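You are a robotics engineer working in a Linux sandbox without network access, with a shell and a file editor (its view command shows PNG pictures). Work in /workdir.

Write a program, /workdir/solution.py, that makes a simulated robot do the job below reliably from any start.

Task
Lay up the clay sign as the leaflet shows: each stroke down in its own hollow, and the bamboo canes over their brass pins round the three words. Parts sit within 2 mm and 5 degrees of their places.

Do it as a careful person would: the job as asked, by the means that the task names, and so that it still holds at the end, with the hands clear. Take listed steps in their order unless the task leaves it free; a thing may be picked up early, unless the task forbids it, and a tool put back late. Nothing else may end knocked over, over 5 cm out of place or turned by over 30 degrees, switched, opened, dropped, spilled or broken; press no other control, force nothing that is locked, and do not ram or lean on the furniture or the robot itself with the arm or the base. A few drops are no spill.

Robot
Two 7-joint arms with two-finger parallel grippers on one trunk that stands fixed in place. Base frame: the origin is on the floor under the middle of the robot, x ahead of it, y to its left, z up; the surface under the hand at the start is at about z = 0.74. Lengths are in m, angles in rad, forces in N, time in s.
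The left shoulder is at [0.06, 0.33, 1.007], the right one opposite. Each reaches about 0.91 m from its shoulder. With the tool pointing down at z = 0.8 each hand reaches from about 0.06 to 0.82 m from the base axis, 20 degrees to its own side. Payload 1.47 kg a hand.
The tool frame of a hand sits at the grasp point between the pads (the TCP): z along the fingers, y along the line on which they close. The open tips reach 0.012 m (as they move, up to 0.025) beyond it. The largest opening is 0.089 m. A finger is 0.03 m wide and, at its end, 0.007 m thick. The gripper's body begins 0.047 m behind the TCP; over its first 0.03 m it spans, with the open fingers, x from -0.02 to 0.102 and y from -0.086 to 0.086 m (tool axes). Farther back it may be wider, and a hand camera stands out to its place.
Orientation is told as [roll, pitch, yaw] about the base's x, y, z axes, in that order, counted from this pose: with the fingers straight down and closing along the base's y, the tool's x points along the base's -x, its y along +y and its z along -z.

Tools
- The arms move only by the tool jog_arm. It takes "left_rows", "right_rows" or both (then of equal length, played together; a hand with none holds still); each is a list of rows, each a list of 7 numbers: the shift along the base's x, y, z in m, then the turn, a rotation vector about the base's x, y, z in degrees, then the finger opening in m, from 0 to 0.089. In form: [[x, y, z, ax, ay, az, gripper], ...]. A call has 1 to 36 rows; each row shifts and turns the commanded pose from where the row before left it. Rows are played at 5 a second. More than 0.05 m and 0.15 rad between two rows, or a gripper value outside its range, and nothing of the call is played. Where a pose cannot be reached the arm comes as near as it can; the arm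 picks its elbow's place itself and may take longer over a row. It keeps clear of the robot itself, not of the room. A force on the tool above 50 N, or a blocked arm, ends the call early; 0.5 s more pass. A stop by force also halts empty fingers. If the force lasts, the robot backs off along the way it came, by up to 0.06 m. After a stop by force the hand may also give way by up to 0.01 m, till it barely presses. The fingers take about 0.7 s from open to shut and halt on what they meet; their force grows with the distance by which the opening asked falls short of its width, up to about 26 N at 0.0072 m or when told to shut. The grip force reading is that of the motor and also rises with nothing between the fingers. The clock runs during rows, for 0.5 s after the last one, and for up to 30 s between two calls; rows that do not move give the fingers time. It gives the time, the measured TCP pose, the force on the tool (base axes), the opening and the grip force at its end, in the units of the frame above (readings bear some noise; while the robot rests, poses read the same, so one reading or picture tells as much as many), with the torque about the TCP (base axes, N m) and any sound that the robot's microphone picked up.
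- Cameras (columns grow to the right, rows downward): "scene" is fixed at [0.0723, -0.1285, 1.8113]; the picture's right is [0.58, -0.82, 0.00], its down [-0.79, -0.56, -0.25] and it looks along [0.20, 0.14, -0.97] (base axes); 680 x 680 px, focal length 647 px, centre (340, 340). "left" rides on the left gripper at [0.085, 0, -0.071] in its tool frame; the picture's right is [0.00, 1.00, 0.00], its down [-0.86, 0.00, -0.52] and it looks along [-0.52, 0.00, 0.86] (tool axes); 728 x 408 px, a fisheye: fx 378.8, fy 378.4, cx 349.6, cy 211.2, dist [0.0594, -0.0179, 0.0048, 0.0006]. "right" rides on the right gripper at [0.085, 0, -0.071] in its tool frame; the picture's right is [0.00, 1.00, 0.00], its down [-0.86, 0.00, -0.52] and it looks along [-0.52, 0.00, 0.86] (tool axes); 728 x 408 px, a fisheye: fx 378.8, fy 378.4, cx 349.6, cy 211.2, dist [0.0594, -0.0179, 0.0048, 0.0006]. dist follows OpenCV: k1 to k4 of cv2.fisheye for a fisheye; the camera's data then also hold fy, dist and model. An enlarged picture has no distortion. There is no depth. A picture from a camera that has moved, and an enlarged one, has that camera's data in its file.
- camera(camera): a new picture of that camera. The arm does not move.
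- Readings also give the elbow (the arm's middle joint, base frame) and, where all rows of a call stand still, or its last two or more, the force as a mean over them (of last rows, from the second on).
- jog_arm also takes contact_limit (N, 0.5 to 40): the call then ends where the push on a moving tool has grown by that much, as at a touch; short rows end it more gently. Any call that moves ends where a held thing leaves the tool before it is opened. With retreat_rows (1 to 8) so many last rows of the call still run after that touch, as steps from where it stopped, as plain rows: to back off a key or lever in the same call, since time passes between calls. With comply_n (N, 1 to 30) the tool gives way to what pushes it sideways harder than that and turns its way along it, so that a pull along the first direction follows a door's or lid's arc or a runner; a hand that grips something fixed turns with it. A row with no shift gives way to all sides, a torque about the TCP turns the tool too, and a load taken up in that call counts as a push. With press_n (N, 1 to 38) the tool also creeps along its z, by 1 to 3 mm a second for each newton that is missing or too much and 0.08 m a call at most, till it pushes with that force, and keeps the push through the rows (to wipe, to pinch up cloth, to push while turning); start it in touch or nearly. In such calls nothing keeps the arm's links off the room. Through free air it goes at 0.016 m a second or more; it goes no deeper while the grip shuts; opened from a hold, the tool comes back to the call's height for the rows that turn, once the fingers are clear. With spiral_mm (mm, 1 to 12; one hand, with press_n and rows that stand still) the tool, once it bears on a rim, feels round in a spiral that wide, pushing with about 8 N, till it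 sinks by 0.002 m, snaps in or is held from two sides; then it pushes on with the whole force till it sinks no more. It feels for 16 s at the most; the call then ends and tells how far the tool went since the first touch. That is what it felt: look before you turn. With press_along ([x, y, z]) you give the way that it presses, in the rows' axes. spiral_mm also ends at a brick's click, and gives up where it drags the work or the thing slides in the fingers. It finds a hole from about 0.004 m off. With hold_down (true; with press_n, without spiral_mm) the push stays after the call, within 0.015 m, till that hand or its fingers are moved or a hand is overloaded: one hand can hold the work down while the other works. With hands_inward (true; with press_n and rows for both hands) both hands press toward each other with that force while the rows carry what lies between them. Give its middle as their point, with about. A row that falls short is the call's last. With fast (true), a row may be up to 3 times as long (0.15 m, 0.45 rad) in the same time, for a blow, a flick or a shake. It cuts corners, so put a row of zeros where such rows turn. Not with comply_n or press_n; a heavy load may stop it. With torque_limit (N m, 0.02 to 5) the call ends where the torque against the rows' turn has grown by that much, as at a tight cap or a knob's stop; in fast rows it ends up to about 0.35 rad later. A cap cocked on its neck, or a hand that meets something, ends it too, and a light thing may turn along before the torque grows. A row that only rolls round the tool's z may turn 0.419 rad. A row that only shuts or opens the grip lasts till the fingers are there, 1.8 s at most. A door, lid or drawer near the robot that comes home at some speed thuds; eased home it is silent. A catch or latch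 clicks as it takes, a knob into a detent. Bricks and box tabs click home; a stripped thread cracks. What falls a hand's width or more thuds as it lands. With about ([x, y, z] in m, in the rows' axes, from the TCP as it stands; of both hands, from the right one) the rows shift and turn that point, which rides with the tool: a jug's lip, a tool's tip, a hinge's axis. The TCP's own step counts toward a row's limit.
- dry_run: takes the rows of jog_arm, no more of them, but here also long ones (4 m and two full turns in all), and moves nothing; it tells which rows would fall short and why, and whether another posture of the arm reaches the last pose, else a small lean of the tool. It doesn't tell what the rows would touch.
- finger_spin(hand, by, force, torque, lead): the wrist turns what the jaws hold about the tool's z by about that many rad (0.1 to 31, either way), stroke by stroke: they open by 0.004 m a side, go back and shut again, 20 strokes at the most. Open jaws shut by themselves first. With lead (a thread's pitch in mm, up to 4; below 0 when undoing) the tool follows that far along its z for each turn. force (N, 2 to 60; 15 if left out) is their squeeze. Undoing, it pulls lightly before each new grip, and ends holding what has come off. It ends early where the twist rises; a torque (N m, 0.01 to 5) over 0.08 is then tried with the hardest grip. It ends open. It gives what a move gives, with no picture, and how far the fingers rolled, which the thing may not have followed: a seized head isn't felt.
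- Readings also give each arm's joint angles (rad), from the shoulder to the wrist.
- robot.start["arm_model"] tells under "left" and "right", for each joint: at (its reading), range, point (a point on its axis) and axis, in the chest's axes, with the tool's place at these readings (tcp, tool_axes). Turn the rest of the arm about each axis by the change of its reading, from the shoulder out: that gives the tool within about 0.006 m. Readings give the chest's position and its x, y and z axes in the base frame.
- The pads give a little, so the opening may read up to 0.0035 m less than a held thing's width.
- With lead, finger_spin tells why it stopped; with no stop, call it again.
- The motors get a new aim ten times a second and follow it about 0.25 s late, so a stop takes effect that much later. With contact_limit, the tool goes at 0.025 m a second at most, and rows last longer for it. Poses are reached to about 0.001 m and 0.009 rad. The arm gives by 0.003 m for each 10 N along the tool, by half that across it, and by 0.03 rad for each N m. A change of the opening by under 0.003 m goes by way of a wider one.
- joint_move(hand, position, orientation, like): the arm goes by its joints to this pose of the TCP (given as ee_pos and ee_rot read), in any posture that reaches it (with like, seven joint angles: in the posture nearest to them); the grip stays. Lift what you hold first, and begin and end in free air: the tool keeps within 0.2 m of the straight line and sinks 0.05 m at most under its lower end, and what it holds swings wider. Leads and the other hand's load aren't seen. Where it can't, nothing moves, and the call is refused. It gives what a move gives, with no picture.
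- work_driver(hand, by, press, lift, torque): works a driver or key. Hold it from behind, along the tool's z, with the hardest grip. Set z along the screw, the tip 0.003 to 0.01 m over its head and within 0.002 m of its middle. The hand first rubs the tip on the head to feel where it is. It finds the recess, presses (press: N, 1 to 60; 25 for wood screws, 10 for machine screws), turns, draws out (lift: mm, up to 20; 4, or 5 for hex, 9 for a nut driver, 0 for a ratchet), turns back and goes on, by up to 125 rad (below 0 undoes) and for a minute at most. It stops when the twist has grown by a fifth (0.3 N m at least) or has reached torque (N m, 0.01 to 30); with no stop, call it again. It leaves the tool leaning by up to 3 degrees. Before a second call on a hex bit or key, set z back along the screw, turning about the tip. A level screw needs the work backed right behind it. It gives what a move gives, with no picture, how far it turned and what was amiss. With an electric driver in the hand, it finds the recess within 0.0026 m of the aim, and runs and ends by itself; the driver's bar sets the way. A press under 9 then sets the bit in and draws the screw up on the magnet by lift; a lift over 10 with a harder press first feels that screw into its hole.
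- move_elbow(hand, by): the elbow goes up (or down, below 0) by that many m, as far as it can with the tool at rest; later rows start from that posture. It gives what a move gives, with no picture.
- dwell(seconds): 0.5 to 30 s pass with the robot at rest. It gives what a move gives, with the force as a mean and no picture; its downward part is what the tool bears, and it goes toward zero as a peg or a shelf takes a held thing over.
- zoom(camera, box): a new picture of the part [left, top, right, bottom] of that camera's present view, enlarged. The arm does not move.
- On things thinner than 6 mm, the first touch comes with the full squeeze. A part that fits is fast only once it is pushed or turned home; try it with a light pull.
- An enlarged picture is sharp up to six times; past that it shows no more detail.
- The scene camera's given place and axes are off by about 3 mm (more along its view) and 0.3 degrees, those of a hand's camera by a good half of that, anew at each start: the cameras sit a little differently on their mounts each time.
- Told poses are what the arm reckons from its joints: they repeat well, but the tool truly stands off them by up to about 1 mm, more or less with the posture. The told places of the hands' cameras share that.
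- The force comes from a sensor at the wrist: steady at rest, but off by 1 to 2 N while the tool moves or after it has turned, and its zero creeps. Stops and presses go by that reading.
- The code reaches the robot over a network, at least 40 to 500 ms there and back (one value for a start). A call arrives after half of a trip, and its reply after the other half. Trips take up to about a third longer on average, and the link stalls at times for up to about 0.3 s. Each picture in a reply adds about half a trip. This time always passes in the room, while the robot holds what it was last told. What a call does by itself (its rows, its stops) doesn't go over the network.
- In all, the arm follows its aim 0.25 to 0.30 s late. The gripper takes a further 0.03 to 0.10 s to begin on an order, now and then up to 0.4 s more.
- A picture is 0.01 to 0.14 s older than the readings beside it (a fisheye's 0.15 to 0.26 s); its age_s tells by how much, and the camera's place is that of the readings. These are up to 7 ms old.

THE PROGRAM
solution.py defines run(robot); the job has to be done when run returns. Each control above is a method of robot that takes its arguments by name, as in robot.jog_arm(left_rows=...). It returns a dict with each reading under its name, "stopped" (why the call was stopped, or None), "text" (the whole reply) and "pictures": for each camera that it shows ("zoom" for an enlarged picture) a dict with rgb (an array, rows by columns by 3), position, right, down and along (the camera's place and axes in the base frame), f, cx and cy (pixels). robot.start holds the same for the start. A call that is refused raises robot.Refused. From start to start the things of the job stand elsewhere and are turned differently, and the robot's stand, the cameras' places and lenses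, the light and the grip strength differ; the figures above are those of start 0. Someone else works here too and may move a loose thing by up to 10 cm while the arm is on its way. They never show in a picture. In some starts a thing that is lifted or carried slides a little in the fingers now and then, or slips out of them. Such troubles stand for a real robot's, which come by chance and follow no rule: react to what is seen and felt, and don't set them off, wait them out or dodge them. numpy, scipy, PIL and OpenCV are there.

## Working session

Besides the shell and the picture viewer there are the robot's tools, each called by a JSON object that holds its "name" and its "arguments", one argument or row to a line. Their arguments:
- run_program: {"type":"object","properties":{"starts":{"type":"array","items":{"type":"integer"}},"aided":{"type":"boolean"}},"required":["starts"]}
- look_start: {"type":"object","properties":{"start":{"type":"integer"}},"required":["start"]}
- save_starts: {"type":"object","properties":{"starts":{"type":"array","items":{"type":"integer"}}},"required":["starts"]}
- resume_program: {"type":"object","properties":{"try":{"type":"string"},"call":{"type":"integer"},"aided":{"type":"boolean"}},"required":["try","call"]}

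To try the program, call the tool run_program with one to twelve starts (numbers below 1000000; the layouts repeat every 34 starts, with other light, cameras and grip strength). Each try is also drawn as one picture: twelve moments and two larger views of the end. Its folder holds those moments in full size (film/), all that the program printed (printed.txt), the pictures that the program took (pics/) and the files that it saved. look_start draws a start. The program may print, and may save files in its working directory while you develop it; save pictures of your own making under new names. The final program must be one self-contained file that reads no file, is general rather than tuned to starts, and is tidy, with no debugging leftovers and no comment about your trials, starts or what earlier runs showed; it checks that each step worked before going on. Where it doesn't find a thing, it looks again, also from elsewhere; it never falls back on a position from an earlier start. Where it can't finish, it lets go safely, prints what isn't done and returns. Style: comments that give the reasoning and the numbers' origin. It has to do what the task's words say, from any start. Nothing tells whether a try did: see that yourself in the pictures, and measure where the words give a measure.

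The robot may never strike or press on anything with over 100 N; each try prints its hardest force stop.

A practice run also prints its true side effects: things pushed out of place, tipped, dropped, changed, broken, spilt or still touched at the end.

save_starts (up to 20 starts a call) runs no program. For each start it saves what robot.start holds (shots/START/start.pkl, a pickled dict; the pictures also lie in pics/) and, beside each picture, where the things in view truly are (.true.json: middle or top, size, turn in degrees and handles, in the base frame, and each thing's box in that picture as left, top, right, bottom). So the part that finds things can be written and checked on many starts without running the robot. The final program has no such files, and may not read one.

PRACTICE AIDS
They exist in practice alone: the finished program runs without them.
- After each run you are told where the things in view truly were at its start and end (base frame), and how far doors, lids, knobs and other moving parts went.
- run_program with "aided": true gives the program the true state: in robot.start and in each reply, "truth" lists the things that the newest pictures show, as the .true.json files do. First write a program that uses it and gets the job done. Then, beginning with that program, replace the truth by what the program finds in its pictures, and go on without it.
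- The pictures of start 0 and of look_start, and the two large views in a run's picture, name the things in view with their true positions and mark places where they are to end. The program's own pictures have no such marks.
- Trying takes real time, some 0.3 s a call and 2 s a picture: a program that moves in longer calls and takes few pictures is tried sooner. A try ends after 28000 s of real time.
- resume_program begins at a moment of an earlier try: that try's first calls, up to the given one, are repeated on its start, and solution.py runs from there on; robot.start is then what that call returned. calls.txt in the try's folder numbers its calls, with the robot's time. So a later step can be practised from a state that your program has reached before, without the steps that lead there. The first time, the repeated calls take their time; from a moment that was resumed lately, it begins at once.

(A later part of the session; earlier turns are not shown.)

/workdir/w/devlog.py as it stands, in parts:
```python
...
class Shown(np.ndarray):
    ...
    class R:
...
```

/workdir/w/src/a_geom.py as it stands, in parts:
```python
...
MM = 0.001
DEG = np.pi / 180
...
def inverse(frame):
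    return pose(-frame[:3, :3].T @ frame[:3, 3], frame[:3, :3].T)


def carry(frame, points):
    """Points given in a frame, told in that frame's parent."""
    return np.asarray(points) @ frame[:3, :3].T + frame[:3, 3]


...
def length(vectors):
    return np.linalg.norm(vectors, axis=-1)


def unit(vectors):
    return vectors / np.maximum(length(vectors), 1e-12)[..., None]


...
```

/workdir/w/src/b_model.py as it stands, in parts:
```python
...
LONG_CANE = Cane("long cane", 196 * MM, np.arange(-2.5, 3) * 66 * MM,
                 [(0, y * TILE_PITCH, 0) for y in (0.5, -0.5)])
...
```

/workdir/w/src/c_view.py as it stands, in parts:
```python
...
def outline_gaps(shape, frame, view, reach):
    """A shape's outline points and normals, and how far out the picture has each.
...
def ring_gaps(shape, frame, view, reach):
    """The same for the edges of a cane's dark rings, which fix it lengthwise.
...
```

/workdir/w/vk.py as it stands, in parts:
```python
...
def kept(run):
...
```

View /workdir/runs/011_start7/film.png

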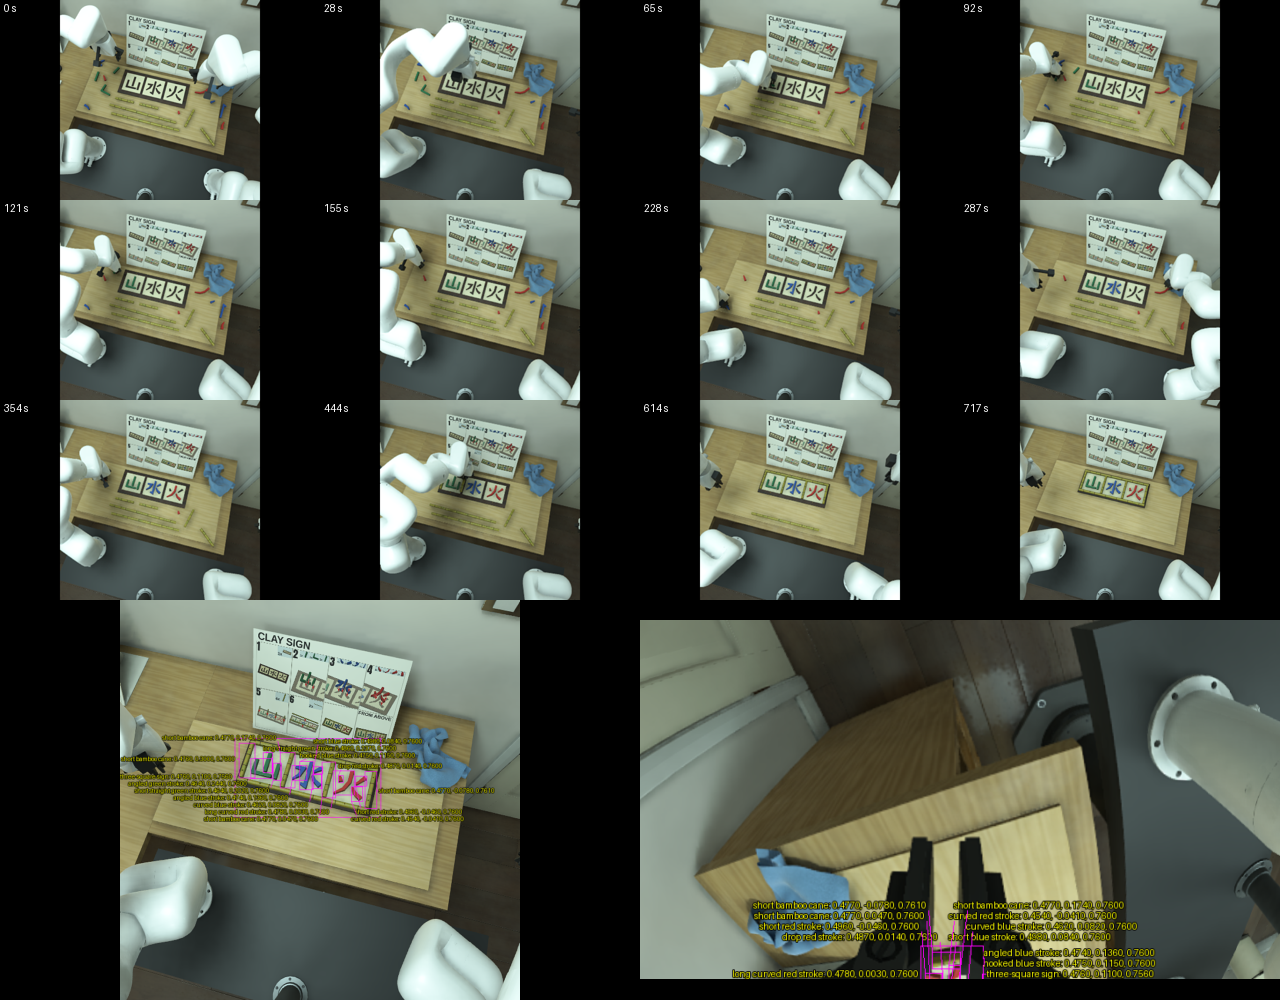

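```bash
cd /workdir/runs; for s in 15 7 27; do echo "--- $s"; awk '/===== long cane/{p=1} p' 011_start$s/log.txt | grep -v "in place? [a-z ]*\(stroke\|short cane\) p\(0.[89]\|1\).* gap 0" | cut -c1-150; done; grep -h SLID 011*/log.txt
```

```text
--- 15
584 ===== long cane try 0
591 inspect 0.90 free 3.4/1.5 flat 3.6 by 2  [314 113.4 753.8 0 0 -89.8]  #100
591 plan right w12.0 c0.29 spin149 [17.2 0 21.2 0 0 0]
598 closed 11.9 of 12.0 [0.4 0.2 0.1 -0.2 0.2 0]
602 sight s0.94/159 p0.89/149 3.1 3.1 moved [0 -0.1 0 0 0 0]  #101
608 tap 0.0 short 1.8 [0.2 0.1 -1.8 0.2 -0.2 0]
613 ===== long cane try 0
618 inspect 0.88 free 3.6/1.2 flat 4.1 by 2  [237.9 123.5 753.5 0 0 -89.5]  #104
618 plan right w12.0 c0.29 spin159 [-17.2 0 21.2 0 0 0]
625 closed 12.2 of 12.0 [-0.4 0.4 0.7 -0.2 0.4 -0.4]
629 sight s0.76/80 p0.88/155 4.3 4.0 moved [-0.4 0.1 0 0 0 0]  #105
635 tap 0.0 short 2.9 [-0.2 0.5 -2.9 0 0.3 -0.1]
637 sight s0.84/79 p0.87/153 4.4 4.2 moved [0 0 0 0 0 0]  #106
643 tap 0.0 short 3.1 [0.5 0.4 -3.1 0.4 0 0]
645 sight s0.82/77 p0.88/152 4.7 4.3 moved [0 0 0 0 0 0]  #107
652 tap 0.0 short 2.8 [0.1 -0.1 -2.8 -0.3 -0.1 0]
654 sight s0.80/84 p0.88/152 4.6 4.3 moved [-0.3 0 0 0 0 0]  #108
659 tap 1.5 short 11.2 [-0.4 1.1 -11.2 0.2 -0.1 -0.1]
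661 sight s0.80/80 p0.88/152 4.6 4.1 moved [0 0 0 0 0 0]  #109
667 tap -1.5 short 2.6 [0.8 0.6 -2.6 -0.3 0 0.1]
669 !!! long cane: it doesn't go in; looking again
669 set down at [360 112 752.7 0 0 -89.8]
679 ===== long cane try 1
683 inspect 0.88 free 3.7/2.2 flat 4.1 by 1  [359.7 112.8 753.6 0 0 -89.9]  #111
683 plan right w12.0 c0.29 spin145 [17.2 0 21.2 0 0 0]
690 closed 11.9 of 12.0 [0.4 -0.2 -0.4 0.1 -0.3 0]
694 sight s0.96/81 p0.94/143 1.7 1.7 moved [0.1 0 0 0 0 0]  #112
700 tap 0.0 short 0.9 [0.1 -0.1 -0.9 -0.5 0.2 0]
712 in place? long cane p0.77/431 gap 1.6 #115
712 !!! real 1142 cpu 56 pictures 115
718 !!! The sign is laid up.
--- 7
513 ===== long cane try 0
520 inspect 0.84 free 5.7/1.1 flat 5.6 by 5  [310.6 132.4 753.7 0 0 88.7]  #90
520 plan right w12.0 c0.29 spin152 [-17.2 0 21.2 0 0 -180]
527 closed 12.5 of 12.0 [-0.3 0.3 -0.1 0 -0.1 0.2]
531 sight s0.83/119 p0.89/149 3.4 3.3 moved [-0.1 -0.2 0 0 0 0]  #91
536 tap 0.0 short 9.3 [0.8 0 -9.3 0.2 0.3 -0.2]
538 sight s0.82/121 p0.87/149 4.1 3.9 moved [-0.1 0 0 0 0 0.1]  #92
545 tap 0.0 short 1.1 [0.4 -0.3 -1.1 0 -0.2 -0.1]
549 in place? long cane p0.77/152 gap 2.6 #93
549 !!! long cane: it doesn't seem to lie right; looking again
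549 ===== long cane try 1
554 inspect 0.78 free 7.5/6.3 flat 9.7 by 1  [541 109.1 759.8 -6.3 -0.2 -90.3]  #95
554 plan right w12.0 c0.29 spin129 [17.2 0 21.2 0 0 0]
560 inspect 0.77 free 7.3/2.3 flat 9.8 by 1  [540.4 108.5 759.1 92.2 -0.8 -89.8]  #98
560 plan right w14.0 c0.41 spin132 [34.4 20.7 0 -90 0 0]
572 inspect 0.76 free 7.4/7.7 flat 10.4 by 1  [540.8 109.1 759.8 -7.7 -0.3 -90.2]  #101
572 plan right w12.0 c0.29 spin128 [17.2 0 21.2 0 0 0]
579 inspect 0.79 free 6.9/1.5 flat 9.5 by 1  [540.4 108.6 759.2 91.3 -0.7 -89.8]  #104
579 plan right w14.0 c0.41 spin131 [34.4 20.7 0 -90 0 0]
579 !!! long cane: no steady view of it; looking again
596 lacks ['long cane'] #106
600 lacks ['long cane'] #107
605 lacks ['long cane'] #108
614 doubt bamboo [197.9 -47.4 749.4] #110
614 doubt bamboo [ 197.2 -125.4  749.4] #111
614 doubt bamboo [ 196.4 -153.2  749.4] #112
614 doubt bamboo [ 196.4 -192.9  749.4] #113
614 doubt bamboo [ 197.9 -253.7  749.4] #114
614 doubt bamboo [ 193.4 -294.2  749.4] #115
614 lacks ['long cane'] #115
623 doubt bamboo [540.1 108.9 762.4] (1.73, 'long cane', 0.74, 2) (1.54, 'long cane', 0.65, 85) #117
623 lacks [] #117
623 ===== long cane try 2
632 posture left [2.6 -0.4 -2 2.2 -0.5 0.9 -0.7] [460.5 104.6 829.9 2.5 -0.2 90.4] spin 241
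635 inspect 0.88 free 4.1/14.2 flat 8.0 by 2  [538.7 111.1 759.4 14.2 0 90]  #119
635 plan left w12.0 c0.29 spin251 [17.2 0 21.2 0 0 0]
643 posture left [2.2 0.8 -2.7 2.6 0.3 1.3 -1.4] [319.5 429.9 987.2 0 0.1 137.8] spin 243
648 straightened left [-0.4 -0.7 -0.   2.6 -0.   1.3 -1.1]
653 inspect 0.79 free 7.6/3.0 flat 6.6 by 1  [538.7 111 760.2 0 0 90.1]  #122
653 accepted
653 ===== long cane try 0
660 inspect 0.91 free 3.2/1.9 flat 2.8 by 4  [267.3 108.3 752.9 0 0 -90]  #125
660 plan left w12.0 c0.29 spin225 [-17.2 0 21.2 0 0 -180]
666 closed 12.5 of 12.0 [-0.3 -0.4 0.2 0.4 0.1 -0.1]
670 sight s0.81/90 p0.93/136 2.4 1.9 moved [0.9 -0.1 0 0 0 0]  #126
676 tap 0.0 short 2.1 [0.2 0 -2.1 -0.1 -0.2 -0.1]
680 in place? long cane p0.88/281 gap 2.1 #127
680 !!! long cane: it doesn't seem to lie right; looking again
680 ===== long cane try 1
685 inspect 0.87 free 4.3/5.0 flat 5.9 by 1  [412.3 111.9 760.1 -5 0.1 -89.7]  #129
685 plan left w12.0 c0.38 spin237 [34.4 0 21.2 0 0 -180]
693 closed 12.7 of 12.0 [0.5 0.4 -3.1 -0.1 -0.1 0.2]
696 sight s0.79/86 p0.91/190 3.7 3.4 moved [0.2 -0.2 0 0 0 0]  #131
702 tap 0.0 short 0.5 [-0.2 0.2 -0.5 0.2 -0.1 0.2]
712 in place? angled blue stroke p0.70/96 gap 0.8 #134
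712 in place? curved blue stroke p0.63/71 gap 1.5 #134
712 in place? long cane p0.72/424 gap 1.3 #134
712 !!! real 1107 cpu 78 pictures 134
717 !!! The sign is laid up.
--- 27
651 ===== long cane try 0
658 inspect 0.87 free 4.4/0.7 flat 4.3 by 3  [514.1 113.9 753.8 0 0 -89.7]  #98
658 plan left w12.0 c0.29 spin66 [-17.2 0 21.2 0 0 0]
665 closed 12.1 of 12.0 [0.2 0.4 -0.1 -0.1 -0.3 -0.2]
669 sight s0.80/167 p0.84/168 5.1 4.9 moved [-0.1 -0.4 0 0 0 0.1]  #99
675 tap 0.0 short 1.6 [0 0 -1.6 0.2 -0.2 0.1]
680 ===== long cane try 0
686 inspect 0.87 free 4.8/1.2 flat 4.6 by 2  [468.1 106.9 753.5 0 0 -89.7]  #102
686 plan left w12.0 c0.29 spin63 [-17.2 0 21.2 0 0 0]
692 closed 12.1 of 12.0 [-0.1 -0.2 -0.8 0 -0.2 0.1]
696 sight s0.79/99 p0.86/156 4.8 4.7 moved [0.2 -0.2 0 0 0 0]  #103
703 tap 0.0 short 1.2 [0 0.2 -1.2 0.1 0.2 0.1]
707 in place? long cane p0.79/167 gap 2.5 #104
707 !!! long cane: it doesn't seem to lie right; looking again
707 ===== long cane try 1
713 inspect 0.73 free 7.2/0.6 flat 7.6 by 1  [613.2 109.5 760.6 0 0 -89.9]  #106
713 accepted
718 in place? curved blue stroke p0.68/69 gap 1.4 #109
718 in place? long cane p0.71/432 gap 1.8 #109
718 !!! real 1032 cpu 52 pictures 109
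724 !!! The sign is laid up.
67 sight s1.00/237 p1.00/65 2.9 0.3 SLID moved [-2.6 0 0.8 0 1.2 -0.6] true [-2.9 -0.4 1.7] tilt 1 #31
175 sight s0.91/259 p0.89/135 10.0 3.8 SLID moved [1 0.2 -0.3 0 6.1 -0.5] true [1.3 -0.7 0.4] tilt 7 #42
```

```bash
cd /workdir/w; python vk.py 3 520 11.7:93,98,122,127 full && echo ok; cd ../runs; awk '/===== short cane/{p=1} /===== long cane/{p=0} p' 011_start4/log.txt | cut -c1-150; echo; awk '/===== short red/{p=1} p' 011_start24/log.txt | grep -v "sight\|tap\|in place\|doubt" | cut -c1-170
```

```text
ok
412 ===== short cane try 0
423 inspect 0.91 free 3.3/0.1 flat 3.3 by 2  [459.7 110.2 754.4 0 0 -89.9] err [-0.3 0.2 0.4] tilt 0 #77
423 plan left w12.0 c0.20 spin241 [0 0 21.2 0 0 -180]
430 closed 12.0 of 12.0 [0 -0.5 0.1 0.2 -0.2 -0.2]
435 sight s0.97/135 p0.87/143 4.7 4.1 moved [0.4 0 0 0 0 -0.2] true [0.2 -0.6 0.2] tilt 1 #78
441 tap 0.0 short 1.2 [-0.2 0.2 -1.2 0.3 0.2 -0.1]
446 in place? short cane p0.93/145 gap 0.8 #79
446 ===== short cane try 0
454 inspect 0.73 free 9.5/2.4 flat 8.8 by 2  [315.1 146.4 746.8 90 0 -90.6] err [-0.9 0.4 0.8] tilt 90 #81
454 plan left w14.0 c0.43 spin237 [-11.1 20.7 0 90 0 180]
469 inspect 0.84 free 4.4/1.6 flat 4.4 by 1  [315.7 146.6 746.4 90 0 -90.5] err [-0.3 0.6 0.4] tilt 90 #83
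469 plan left w14.0 c0.43 spin237 [-11.1 20.7 0 90 0 180]
485 closed 14.1 of 14.0 [-0.1 -0.5 0.2 -0.1 0.5 0.4]
486 meeting [415 0 804.1 45 0.8 -0.4] [27.7 0 21.2 0 0 -180] 193.77985246137337 168.0266290633083
491 posture left [1.4 0.3 -0.9 2.4 1.6 0.8 -0.8] [404.6 14.3 818.8 45.2 -0.3 179.8] spin 194
498 inspect 0.76 free 7.3/43.4 flat 0.0 by 2  [417 -0.1 803.6 43.4 0.7 -0.3] err [0 -0.1 -0.4] tilt 45 #85
504 closed 12.3 of 12.0 [0.1 0.5 -0.7 0.1 0.1 -0.2]
508 set down at [456 112 753.1 0 0 -90.4]
524 ===== short cane try 0
536 inspect 0.87 free 3.9/0.2 flat 4.2 by 2  [455.3 112.7 754.4 0 0 -90.3] err [-0.7 -0.3 1.4] tilt 0 #87
536 plan left w12.0 c0.80 spin238 [33.3 0 21.2 0 0 -180]
543 closed 12.3 of 12.0 [-0.9 0.5 -0.4 0.3 0.1 -0.2]
548 sight s0.96/238 p0.80/110 6.0 5.5 moved [0.4 0 0 0 0 0.1] true [0.9 -0.4 0.9] tilt 0 #88
554 tap 0.0 short -0.0 [-0.2 0.1 0 -0.2 -0.1 0]
559 in place? short cane p0.92/142 gap 0.6 #89
559 ===== short cane try 0
574 inspect 0.80 free 6.6/2.0 flat 6.6 by 2  [316.9 -20.5 746.9 -90 0 87.7] err [-0.1 0.5 0.9] tilt 90 #91
574 plan left w14.0 c0.23 spin219 [0 -20.7 0 90 0 0]
590 closed 14.1 of 14.0 [1 -0.3 -3.3 0.4 -0.3 -0.2]
592 meeting [414.7 0 827.1 -44.9 29.8 -179.8] [33.3 0 21.2 0 0 -180] 237.9557239629228 291.7031693855025
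597 posture left [1.1 0 -0.4 2.5 2.3 0.5 -1.7] [406.6 16.2 842.7 44.8 29.9 179.4] spin 238
604 inspect 0.65 free 10.1/50.8 flat 0.0 by 3  [415.1 -2.1 825.3 -43.2 29.9 -178.9] err [0.1 -1.1 -0.7] tilt 52 #93
606 !!! short cane: it has moved in the fingers; looking again
606 set down at [456 112 752.7 -90 0 -88.1]
622 ===== short cane try 1
636 straightened left [-0.4 -0.7  0.   2.6  0.   1.3  1.6]
642 inspect 0.91 free 2.9/0.5 flat 3.3 by 0  [456.5 110.6 752.7 -90 0 -87.7] err [-0.5 -0.4 0.7] tilt 90 #95
642 plan left w14.0 c0.43 spin58 [11.1 -20.7 0 90 0 0]
657 closed 14.1 of 14.0 [-0.2 -0.4 0 0.1 0.3 0]
659 meeting [414.7 0 804.7 -45 -0.6 179.8] [-22.2 0 21.2 0 0 0] 193.7359002772207 167.68791147162463
672 inspect 0.74 free 7.6/43.9 flat 0.0 by 2  [414.9 -1.4 803.3 -43.9 -0.6 179.8] err [-0.1 -1.4 -0.7] tilt 45 #97
678 closed 12.0 of 12.0 [-0.4 0.1 -0.2 0.4 0.1 0.2]
690 straightened left [-0.4 -0.7 -0.   2.6 -0.   1.3 -0.2]
693 sight s0.90/260 p0.88/112 4.2 4.0 moved [0.1 0.1 0 0 0 -0.1] true [0.3 -0.7 -0.5] tilt 0 #98
699 tap 0.0 short 1.8 [-0.6 -0.9 -1.8 -0.1 0.1 0.1]
703 in place? short cane p0.90/143 gap 1.2 #99
703 ===== short cane try 0
712 straightened right [-0.4 -0.7  0.   2.6  0.   1.3  0.5]
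719 inspect 0.81 free 5.6/2.8 flat 6.7 by 2  [342.5 -156.6 752.3 2.8 0.1 -114.1] err [-0.5 -0.6 -0.7] tilt 0 #101
719 plan right w12.0 c0.20 spin149 [0 0 21.2 0 0 0]
725 closed 12.3 of 12.0 [-0.4 0.7 0.7 0.2 -0.2 0.3]
730 sight s0.86/136 p0.90/148 3.1 2.7 moved [-0.2 0 0 0 0 -0.2] true [0.8 -0.1 -1] tilt 2 #102
736 tap 0.0 short 2.3 [0.2 -0.2 -2.3 0.2 0 -0.2]
740 in place? short cane p0.82/262 gap 0.7 #103

579 ===== short red stroke try 0
587 inspect 0.99 free 1.3/0.8 flat 2.4 by 4  [400 625.8 749.3 -89.5 -54.4 -0.3] err [0.3 0.8 4.5] tilt 90 #108
587 plan left w14.0 c0.47 spin221 [10 -24 0 -90 0 -124.8]
603 inspect 0.99 free 0.8/0.4 flat 1.1 by 1  [399.8 625.7 750.2 -90 -55.2 0.2] err [0.1 0.7 5.4] tilt 90 #110
603 plan left w14.0 c0.47 spin222 [10 -24 0 -90 0 -124.8]
620 closed 14.1 of 14.0 [-0.1 0.2 -0.3 -0.2 0.1 0]
621 meeting [363.2 0 822.4 -51.4 -12.1 143.6] [13.5 17 23.2 0 0 -124.8] 68.37521014813963 278.0346735501162
636 posture right [0.9 -1.4 -1.2 3.2 -0.8 0.6 3.1] [302.9 -156.7 920.9 18.9 -42.1 39.9] spin 268
636 [302.9 -156.7 920.9 161.1 42.1 -140.1] [287.4 -110.9 908.8 135 30.5 -179.9] [ 0.9 -1.4 -1.2  3.2 -0.8  0.6  3.1]
636 !!! short red stroke: the right arm fell short; looking again
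636 set down at [408 112 755 -90 -55.2 91.9]
642 straightened right [-0.4 -0.7  0.   2.6  0.   1.3  1.5]
654 ===== short red stroke try 1
678 inspect 0.95 free 2.2/0.5 flat 2.0 by 1  [408.9 110.3 756.9 -90 -55.2 92.3] err [0 -0.4 5.1] tilt 90 #112
678 plan left w14.0 c0.92 spin53 [6 -29.8 0 -90 0 -124.8]
707 closed 0.0 of 14.0 [0 0.1 -0.4 -0.1 -0.1 0.3]
708 !!! short red stroke: the fingers missed it; looking again
713 found short red stroke [420.3 111.6 751.4 -90.3 -49.4 91.9] err [0.4 -1.1 -0.3] tilt 90 #114
713 lacks [] #114
713 ===== short red stroke try 2
744 inspect 0.97 free 1.1/0.4 flat 1.5 by 5  [420.3 113 756.6 -90 -55.2 91.7] err [0.3 0.3 4.8] tilt 90 #116
744 plan left w14.0 c0.92 spin55 [6 -29.8 0 -90 0 -124.8]
768 inspect 0.97 free 1.6/0.4 flat 1.8 by 1  [420.2 112.5 756.8 -90 -55.2 91.8] err [0.2 -0.3 5] tilt 90 #118
768 plan left w14.0 c0.92 spin55 [6 -29.8 0 -90 0 -124.8]
792 closed 0.0 of 14.0 [0.4 0.4 -0.8 -0.2 0 -0.2]
793 !!! short red stroke: the fingers missed it; looking again
798 found short red stroke [428.7 113.4 750.9 -89.9 -49.4 105.5] err [-0.1 -2.2 0.1] tilt 90 #120
798 lacks [] #120
798 ===== short red stroke try 3
823 inspect 1.00 free 0.7/0.4 flat 1.0 by 5  [428.6 115.3 755.9 -90 -55.2 105.2] err [-0.2 -0.4 5] tilt 90 #122
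823 plan left w14.0 c1.41 spin47 [31.5 7 0 -90 0 -124.8]
847 closed 14.1 of 14.0 [-0.1 0.1 -0.1 0.1 -0.1 0.1]
849 meeting [363.6 0 825.5 -51.4 -12.3 143.5] [-10.1 -9.5 23.2 0 0 43.9] 81.87143250524916 123.39982310131082
863 inspect 0.97 free 1.9/52.2 flat 0.0 by 5  [364.3 -3.2 823.5 -51.2 -11.9 142.1] err [-0.1 -0.1 0] tilt 53 #124
870 closed 10.4 of 9.8 [-0.5 0.3 0.3 0 -0.1 -0.3]
874 STOPPED left stopped in row 3 (left hand): the arm was blocked (arm near the robot's body); the commanded pose is now the measured one
874 [294.2 93.3 892.3 -135.6 30.3 179.8] [285.8 110.9 910.6 -135.4 30.4 179.9] [ 1.  -0.7 -0.2  3.   2.1  0.2  1.6]
874 !!! short red stroke: stopped in row 3 (left hand): the arm was blocked (arm near the robot's body); the commanded pose is now the measured one; looking again
874 set down at [528 -32 757.2 0 0 136.7]
883 straightened left [-0.4 -0.7  0.   2.6  0.   1.3  1.6]
895 ===== short red stroke try 4
900 inspect 0.96 free 1.7/0.8 flat 1.9 by 1  [527.9 -32.7 753.5 0 0 134.5] err [-0.4 -0.4 -0.5] tilt 0 #126
900 plan right w12.4 c0.98 spin214 [-0.7 1.3 23.2 0 0 43.9]
907 closed 12.7 of 12.4 [-0.6 -0.2 0.5 -0.2 0.1 0.2]
924 ===== drop red stroke try 0
933 inspect 1.00 free 1.0/0.6 flat 1.1 by 5  [468.5 -204.8 746.9 0 0 -0.7] err [-0.7 0.5 -0.1] tilt 0 #130
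933 plan right w13.0 c1.08 spin73 [-3.3 2.5 23.2 0 0 -55]
942 closed 13.7 of 13.0 [-0.5 1.2 -1.3 -0.2 0 0]
964 ===== short cane try 0
975 inspect 0.90 free 3.8/1.0 flat 3.2 by 2  [409.9 208.9 757.4 0 0 -89.9] err [-0.1 -1.1 4.4] tilt 0 #135
975 plan left w12.0 c0.20 spin71 [0 0 21.2 0 0 0]
982 closed 12.3 of 12.0 [0.3 -0.4 0.4 -0.3 -0.2 -0.1]
999 ===== short cane try 0
1003 [334.1 344 843 161.3 -3.5 75.2] [321.5 346.6 844.4 159.7 -2 80.6] [-0.2 -0.8  0.3  3.1  0.6  0.5  0.9]
1003 !!! short cane: the left arm fell short; looking again
1006 lacks [] #139
1006 ===== short cane try 1
1015 [262.7 388.8 823.3 166.2 2.8 83.1] [244.6 397.4 818 166.3 2.4 83.3] [ 0.3 -2.  -1.4  3.2 -1.4  1.8  1.8]
1015 !!! short cane: the left arm fell short; looking again
1015 !!! real 1342 cpu 219 pictures 140
```

View /workdir/w/m.png

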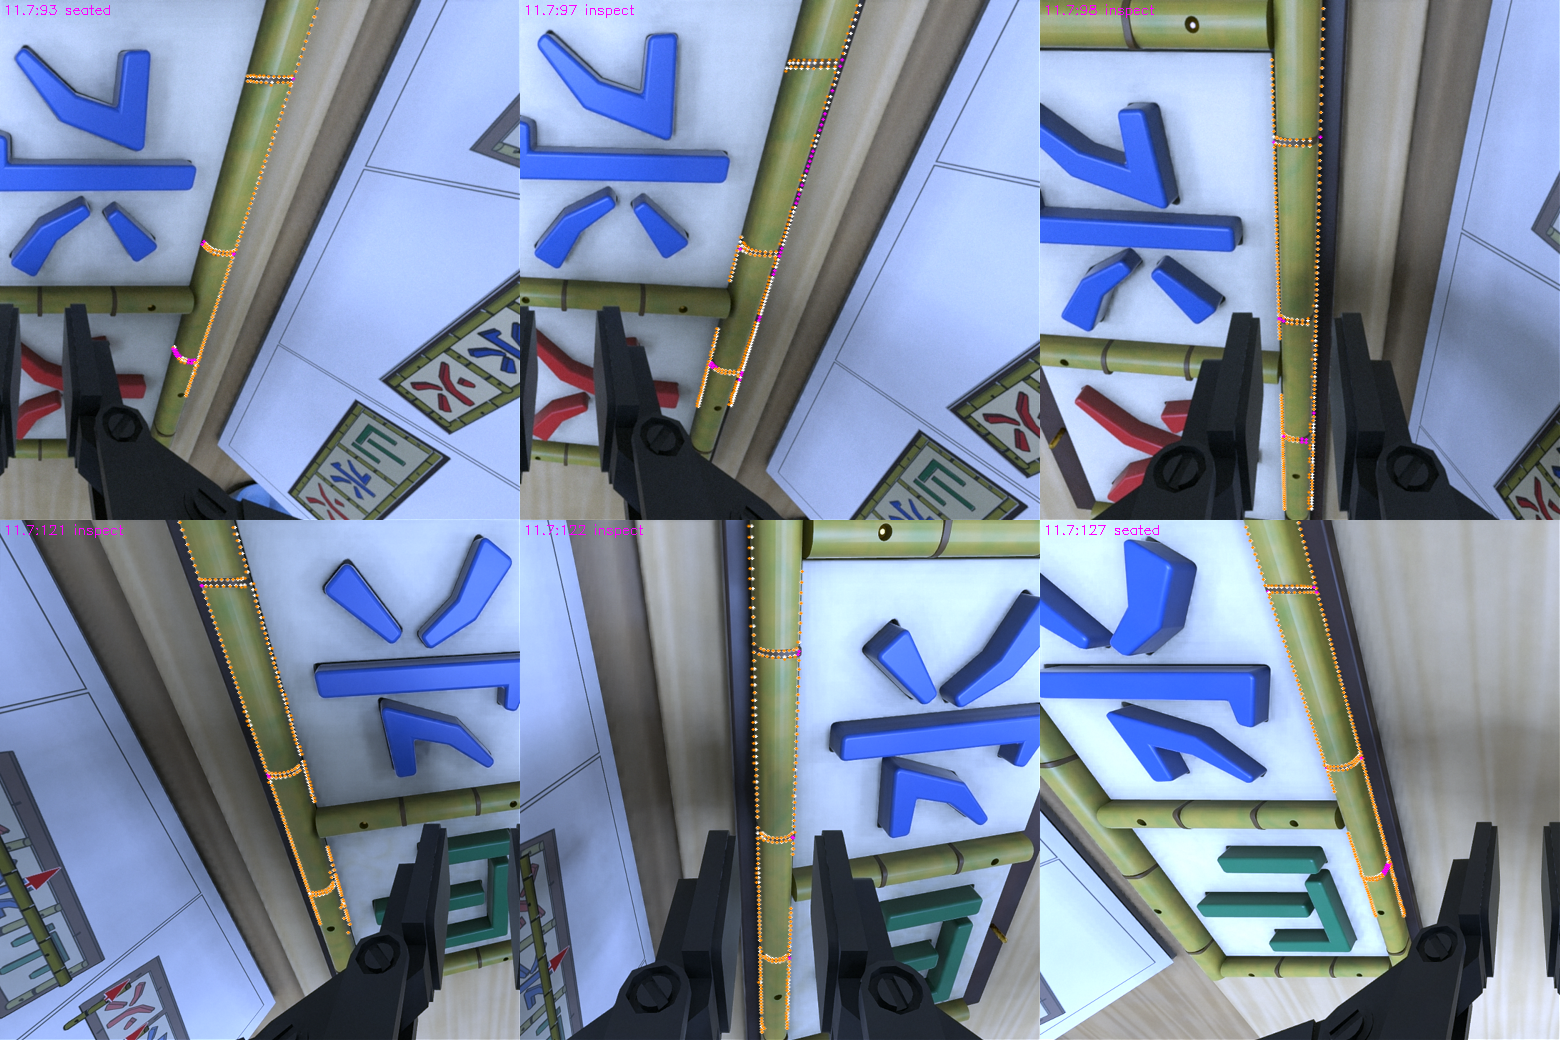

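```bash
cd /workdir/w; cat > t14.py <<'E'
from vk import *
O=[];R=[]
for run in ('11.4','11.7','11.15','11.19','11.27'):
  for k in kept(run):
    if k['tag']!='inspect' or k['shape'].rings is None: continue
    sh=k['shape'];F=k['pose']
    if length(F[:3,3]-k['sign'][:3,3])<.08: continue
    for v in k['get']():
        P,N,G=outline_gaps(sh,F,v,.7*MM);p=carry(inverse(F),P);n=N@F[:3,:3]
        O+=[(sh is LONG_CANE,abs(a[0])/MM,abs(b[0]),np.arctan2(b[2],abs(b[1]))/DEG,g/MM) for a,b,g in zip(p,n,G)]
        P,N,G=ring_gaps(sh,F,v,.7*MM);p=carry(inverse(F),P);n=N@F[:3,:3];s=unit(p-carry(inverse(F),v.eye))
        R+=[(sh is LONG_CANE,abs(a[0])/MM,np.sign(b[0]*a[0]),c[0]*np.sign(b[0]),a[2]/MM,g/MM) for a,b,c,g in zip(p,n,s,G)]
O=np.array(O);R=np.array(R)
def st(g): return f'{len(g)} nan {np.isnan(g).mean():.2f} {np.nanpercentile(g,[20,50,80])}' if len(g)>10 else ''
for a in range(-90,90,15):
    m=(O[:,2]<.05)&(O[:,3]>=a)&(O[:,3]<a+15);print('side',a,st(O[m,4]))
for L in (0,1):
  for s in (-1,1): print('ends',L,s,st(O[(O[:,2]>.3)&(O[:,0]==L)&(O[:,3]*s>0),4]))
for a in np.arange(-1,1,.25): print('ring sight',a,st(R[(R[:,3]>=a)&(R[:,3]<a+.25),5]))
for z in (-6,-4,-2,0,2,4,6): print('ring z',z,st(R[(R[:,4]>=z)&(R[:,4]<z+2),5]))
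for x in (18,33,99,165):
    for s in (-1,1): print('ring x',x,s,st(R[(abs(R[:,1]-x)<3)&(R[:,2]==s),5]))
E
python t14.py; python vk.py 3 520 11.4:83,85,93 && echo ok
```

```text
side -90 195 nan 0.00 [-0.03  0.05  0.17]
side -75 57 nan 0.00 [0.02 0.09 0.24]
side -60 235 nan 0.00 [0.05 0.25 0.32]
side -45 539 nan 0.10 [-0.52 -0.35 -0.1 ]
side -30 2542 nan 0.00 [-0.31 -0.1   0.08]
side -15 894 nan 0.00 [-0.04  0.05  0.14]
side 0 5071 nan 0.02 [-0.13 -0.    0.13]
side 15 228 nan 0.05 [0.16 0.24 0.32]
side 30 2501 nan 0.04 [-0.03  0.16  0.44]
side 45 186 nan 0.08 [-0.1   0.16  0.45]
side 60 258 nan 0.03 [-0.26 -0.04  0.28]
side 75 226 nan 0.01 [-0.03  0.07  0.19]
ends 0 -1 467 nan 0.01 [-0.16 -0.02  0.09]
ends 0 1 737 nan 0.01 [-0.18 -0.01  0.14]
ends 1 -1 
ends 1 1 
ring sight -1.0 77 nan 0.19 [-0.19  0.19  0.34]
ring sight -0.75 530 nan 0.18 [-0.37  0.    0.17]
ring sight -0.5 629 nan 0.10 [-0.27 -0.    0.19]
ring sight -0.25 345 nan 0.07 [-0.39 -0.19  0.06]
ring sight 0.0 395 nan 0.04 [-0.33 -0.13  0.06]
ring sight 0.25 582 nan 0.02 [-0.24 -0.07  0.21]
ring sight 0.5 536 nan 0.10 [-0.1   0.05  0.32]
ring sight 0.75 77 nan 0.12 [0.03 0.22 0.47]
ring z -6 152 nan 0.49 [-0.12  0.26  0.57]
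ring z -4 152 nan 0.06 [-0.23  0.03  0.28]
ring z -2 154 nan 0.08 [-0.2   0.    0.32]
ring z 0 157 nan 0.10 [-0.23  0.03  0.33]
ring z 2 202 nan 0.10 [-0.2   0.03  0.29]
ring z 4 835 nan 0.14 [-0.35 -0.03  0.25]
ring z 6 1519 nan 0.03 [-0.26 -0.06  0.13]
ring x 18 -1 948 nan 0.07 [-0.33 -0.13  0.12]
ring x 18 1 953 nan 0.07 [-0.21 -0.    0.19]
ring x 33 -1 454 nan 0.10 [-0.18  0.    0.17]
ring x 33 1 454 nan 0.06 [-0.3  -0.    0.28]
ring x 99 -1 180 nan 0.24 [-0.26 -0.03  0.27]
ring x 99 1 182 nan 0.22 [-0.19  0.13  0.44]
ring x 165 -1 
ring x 165 1 
ok
```

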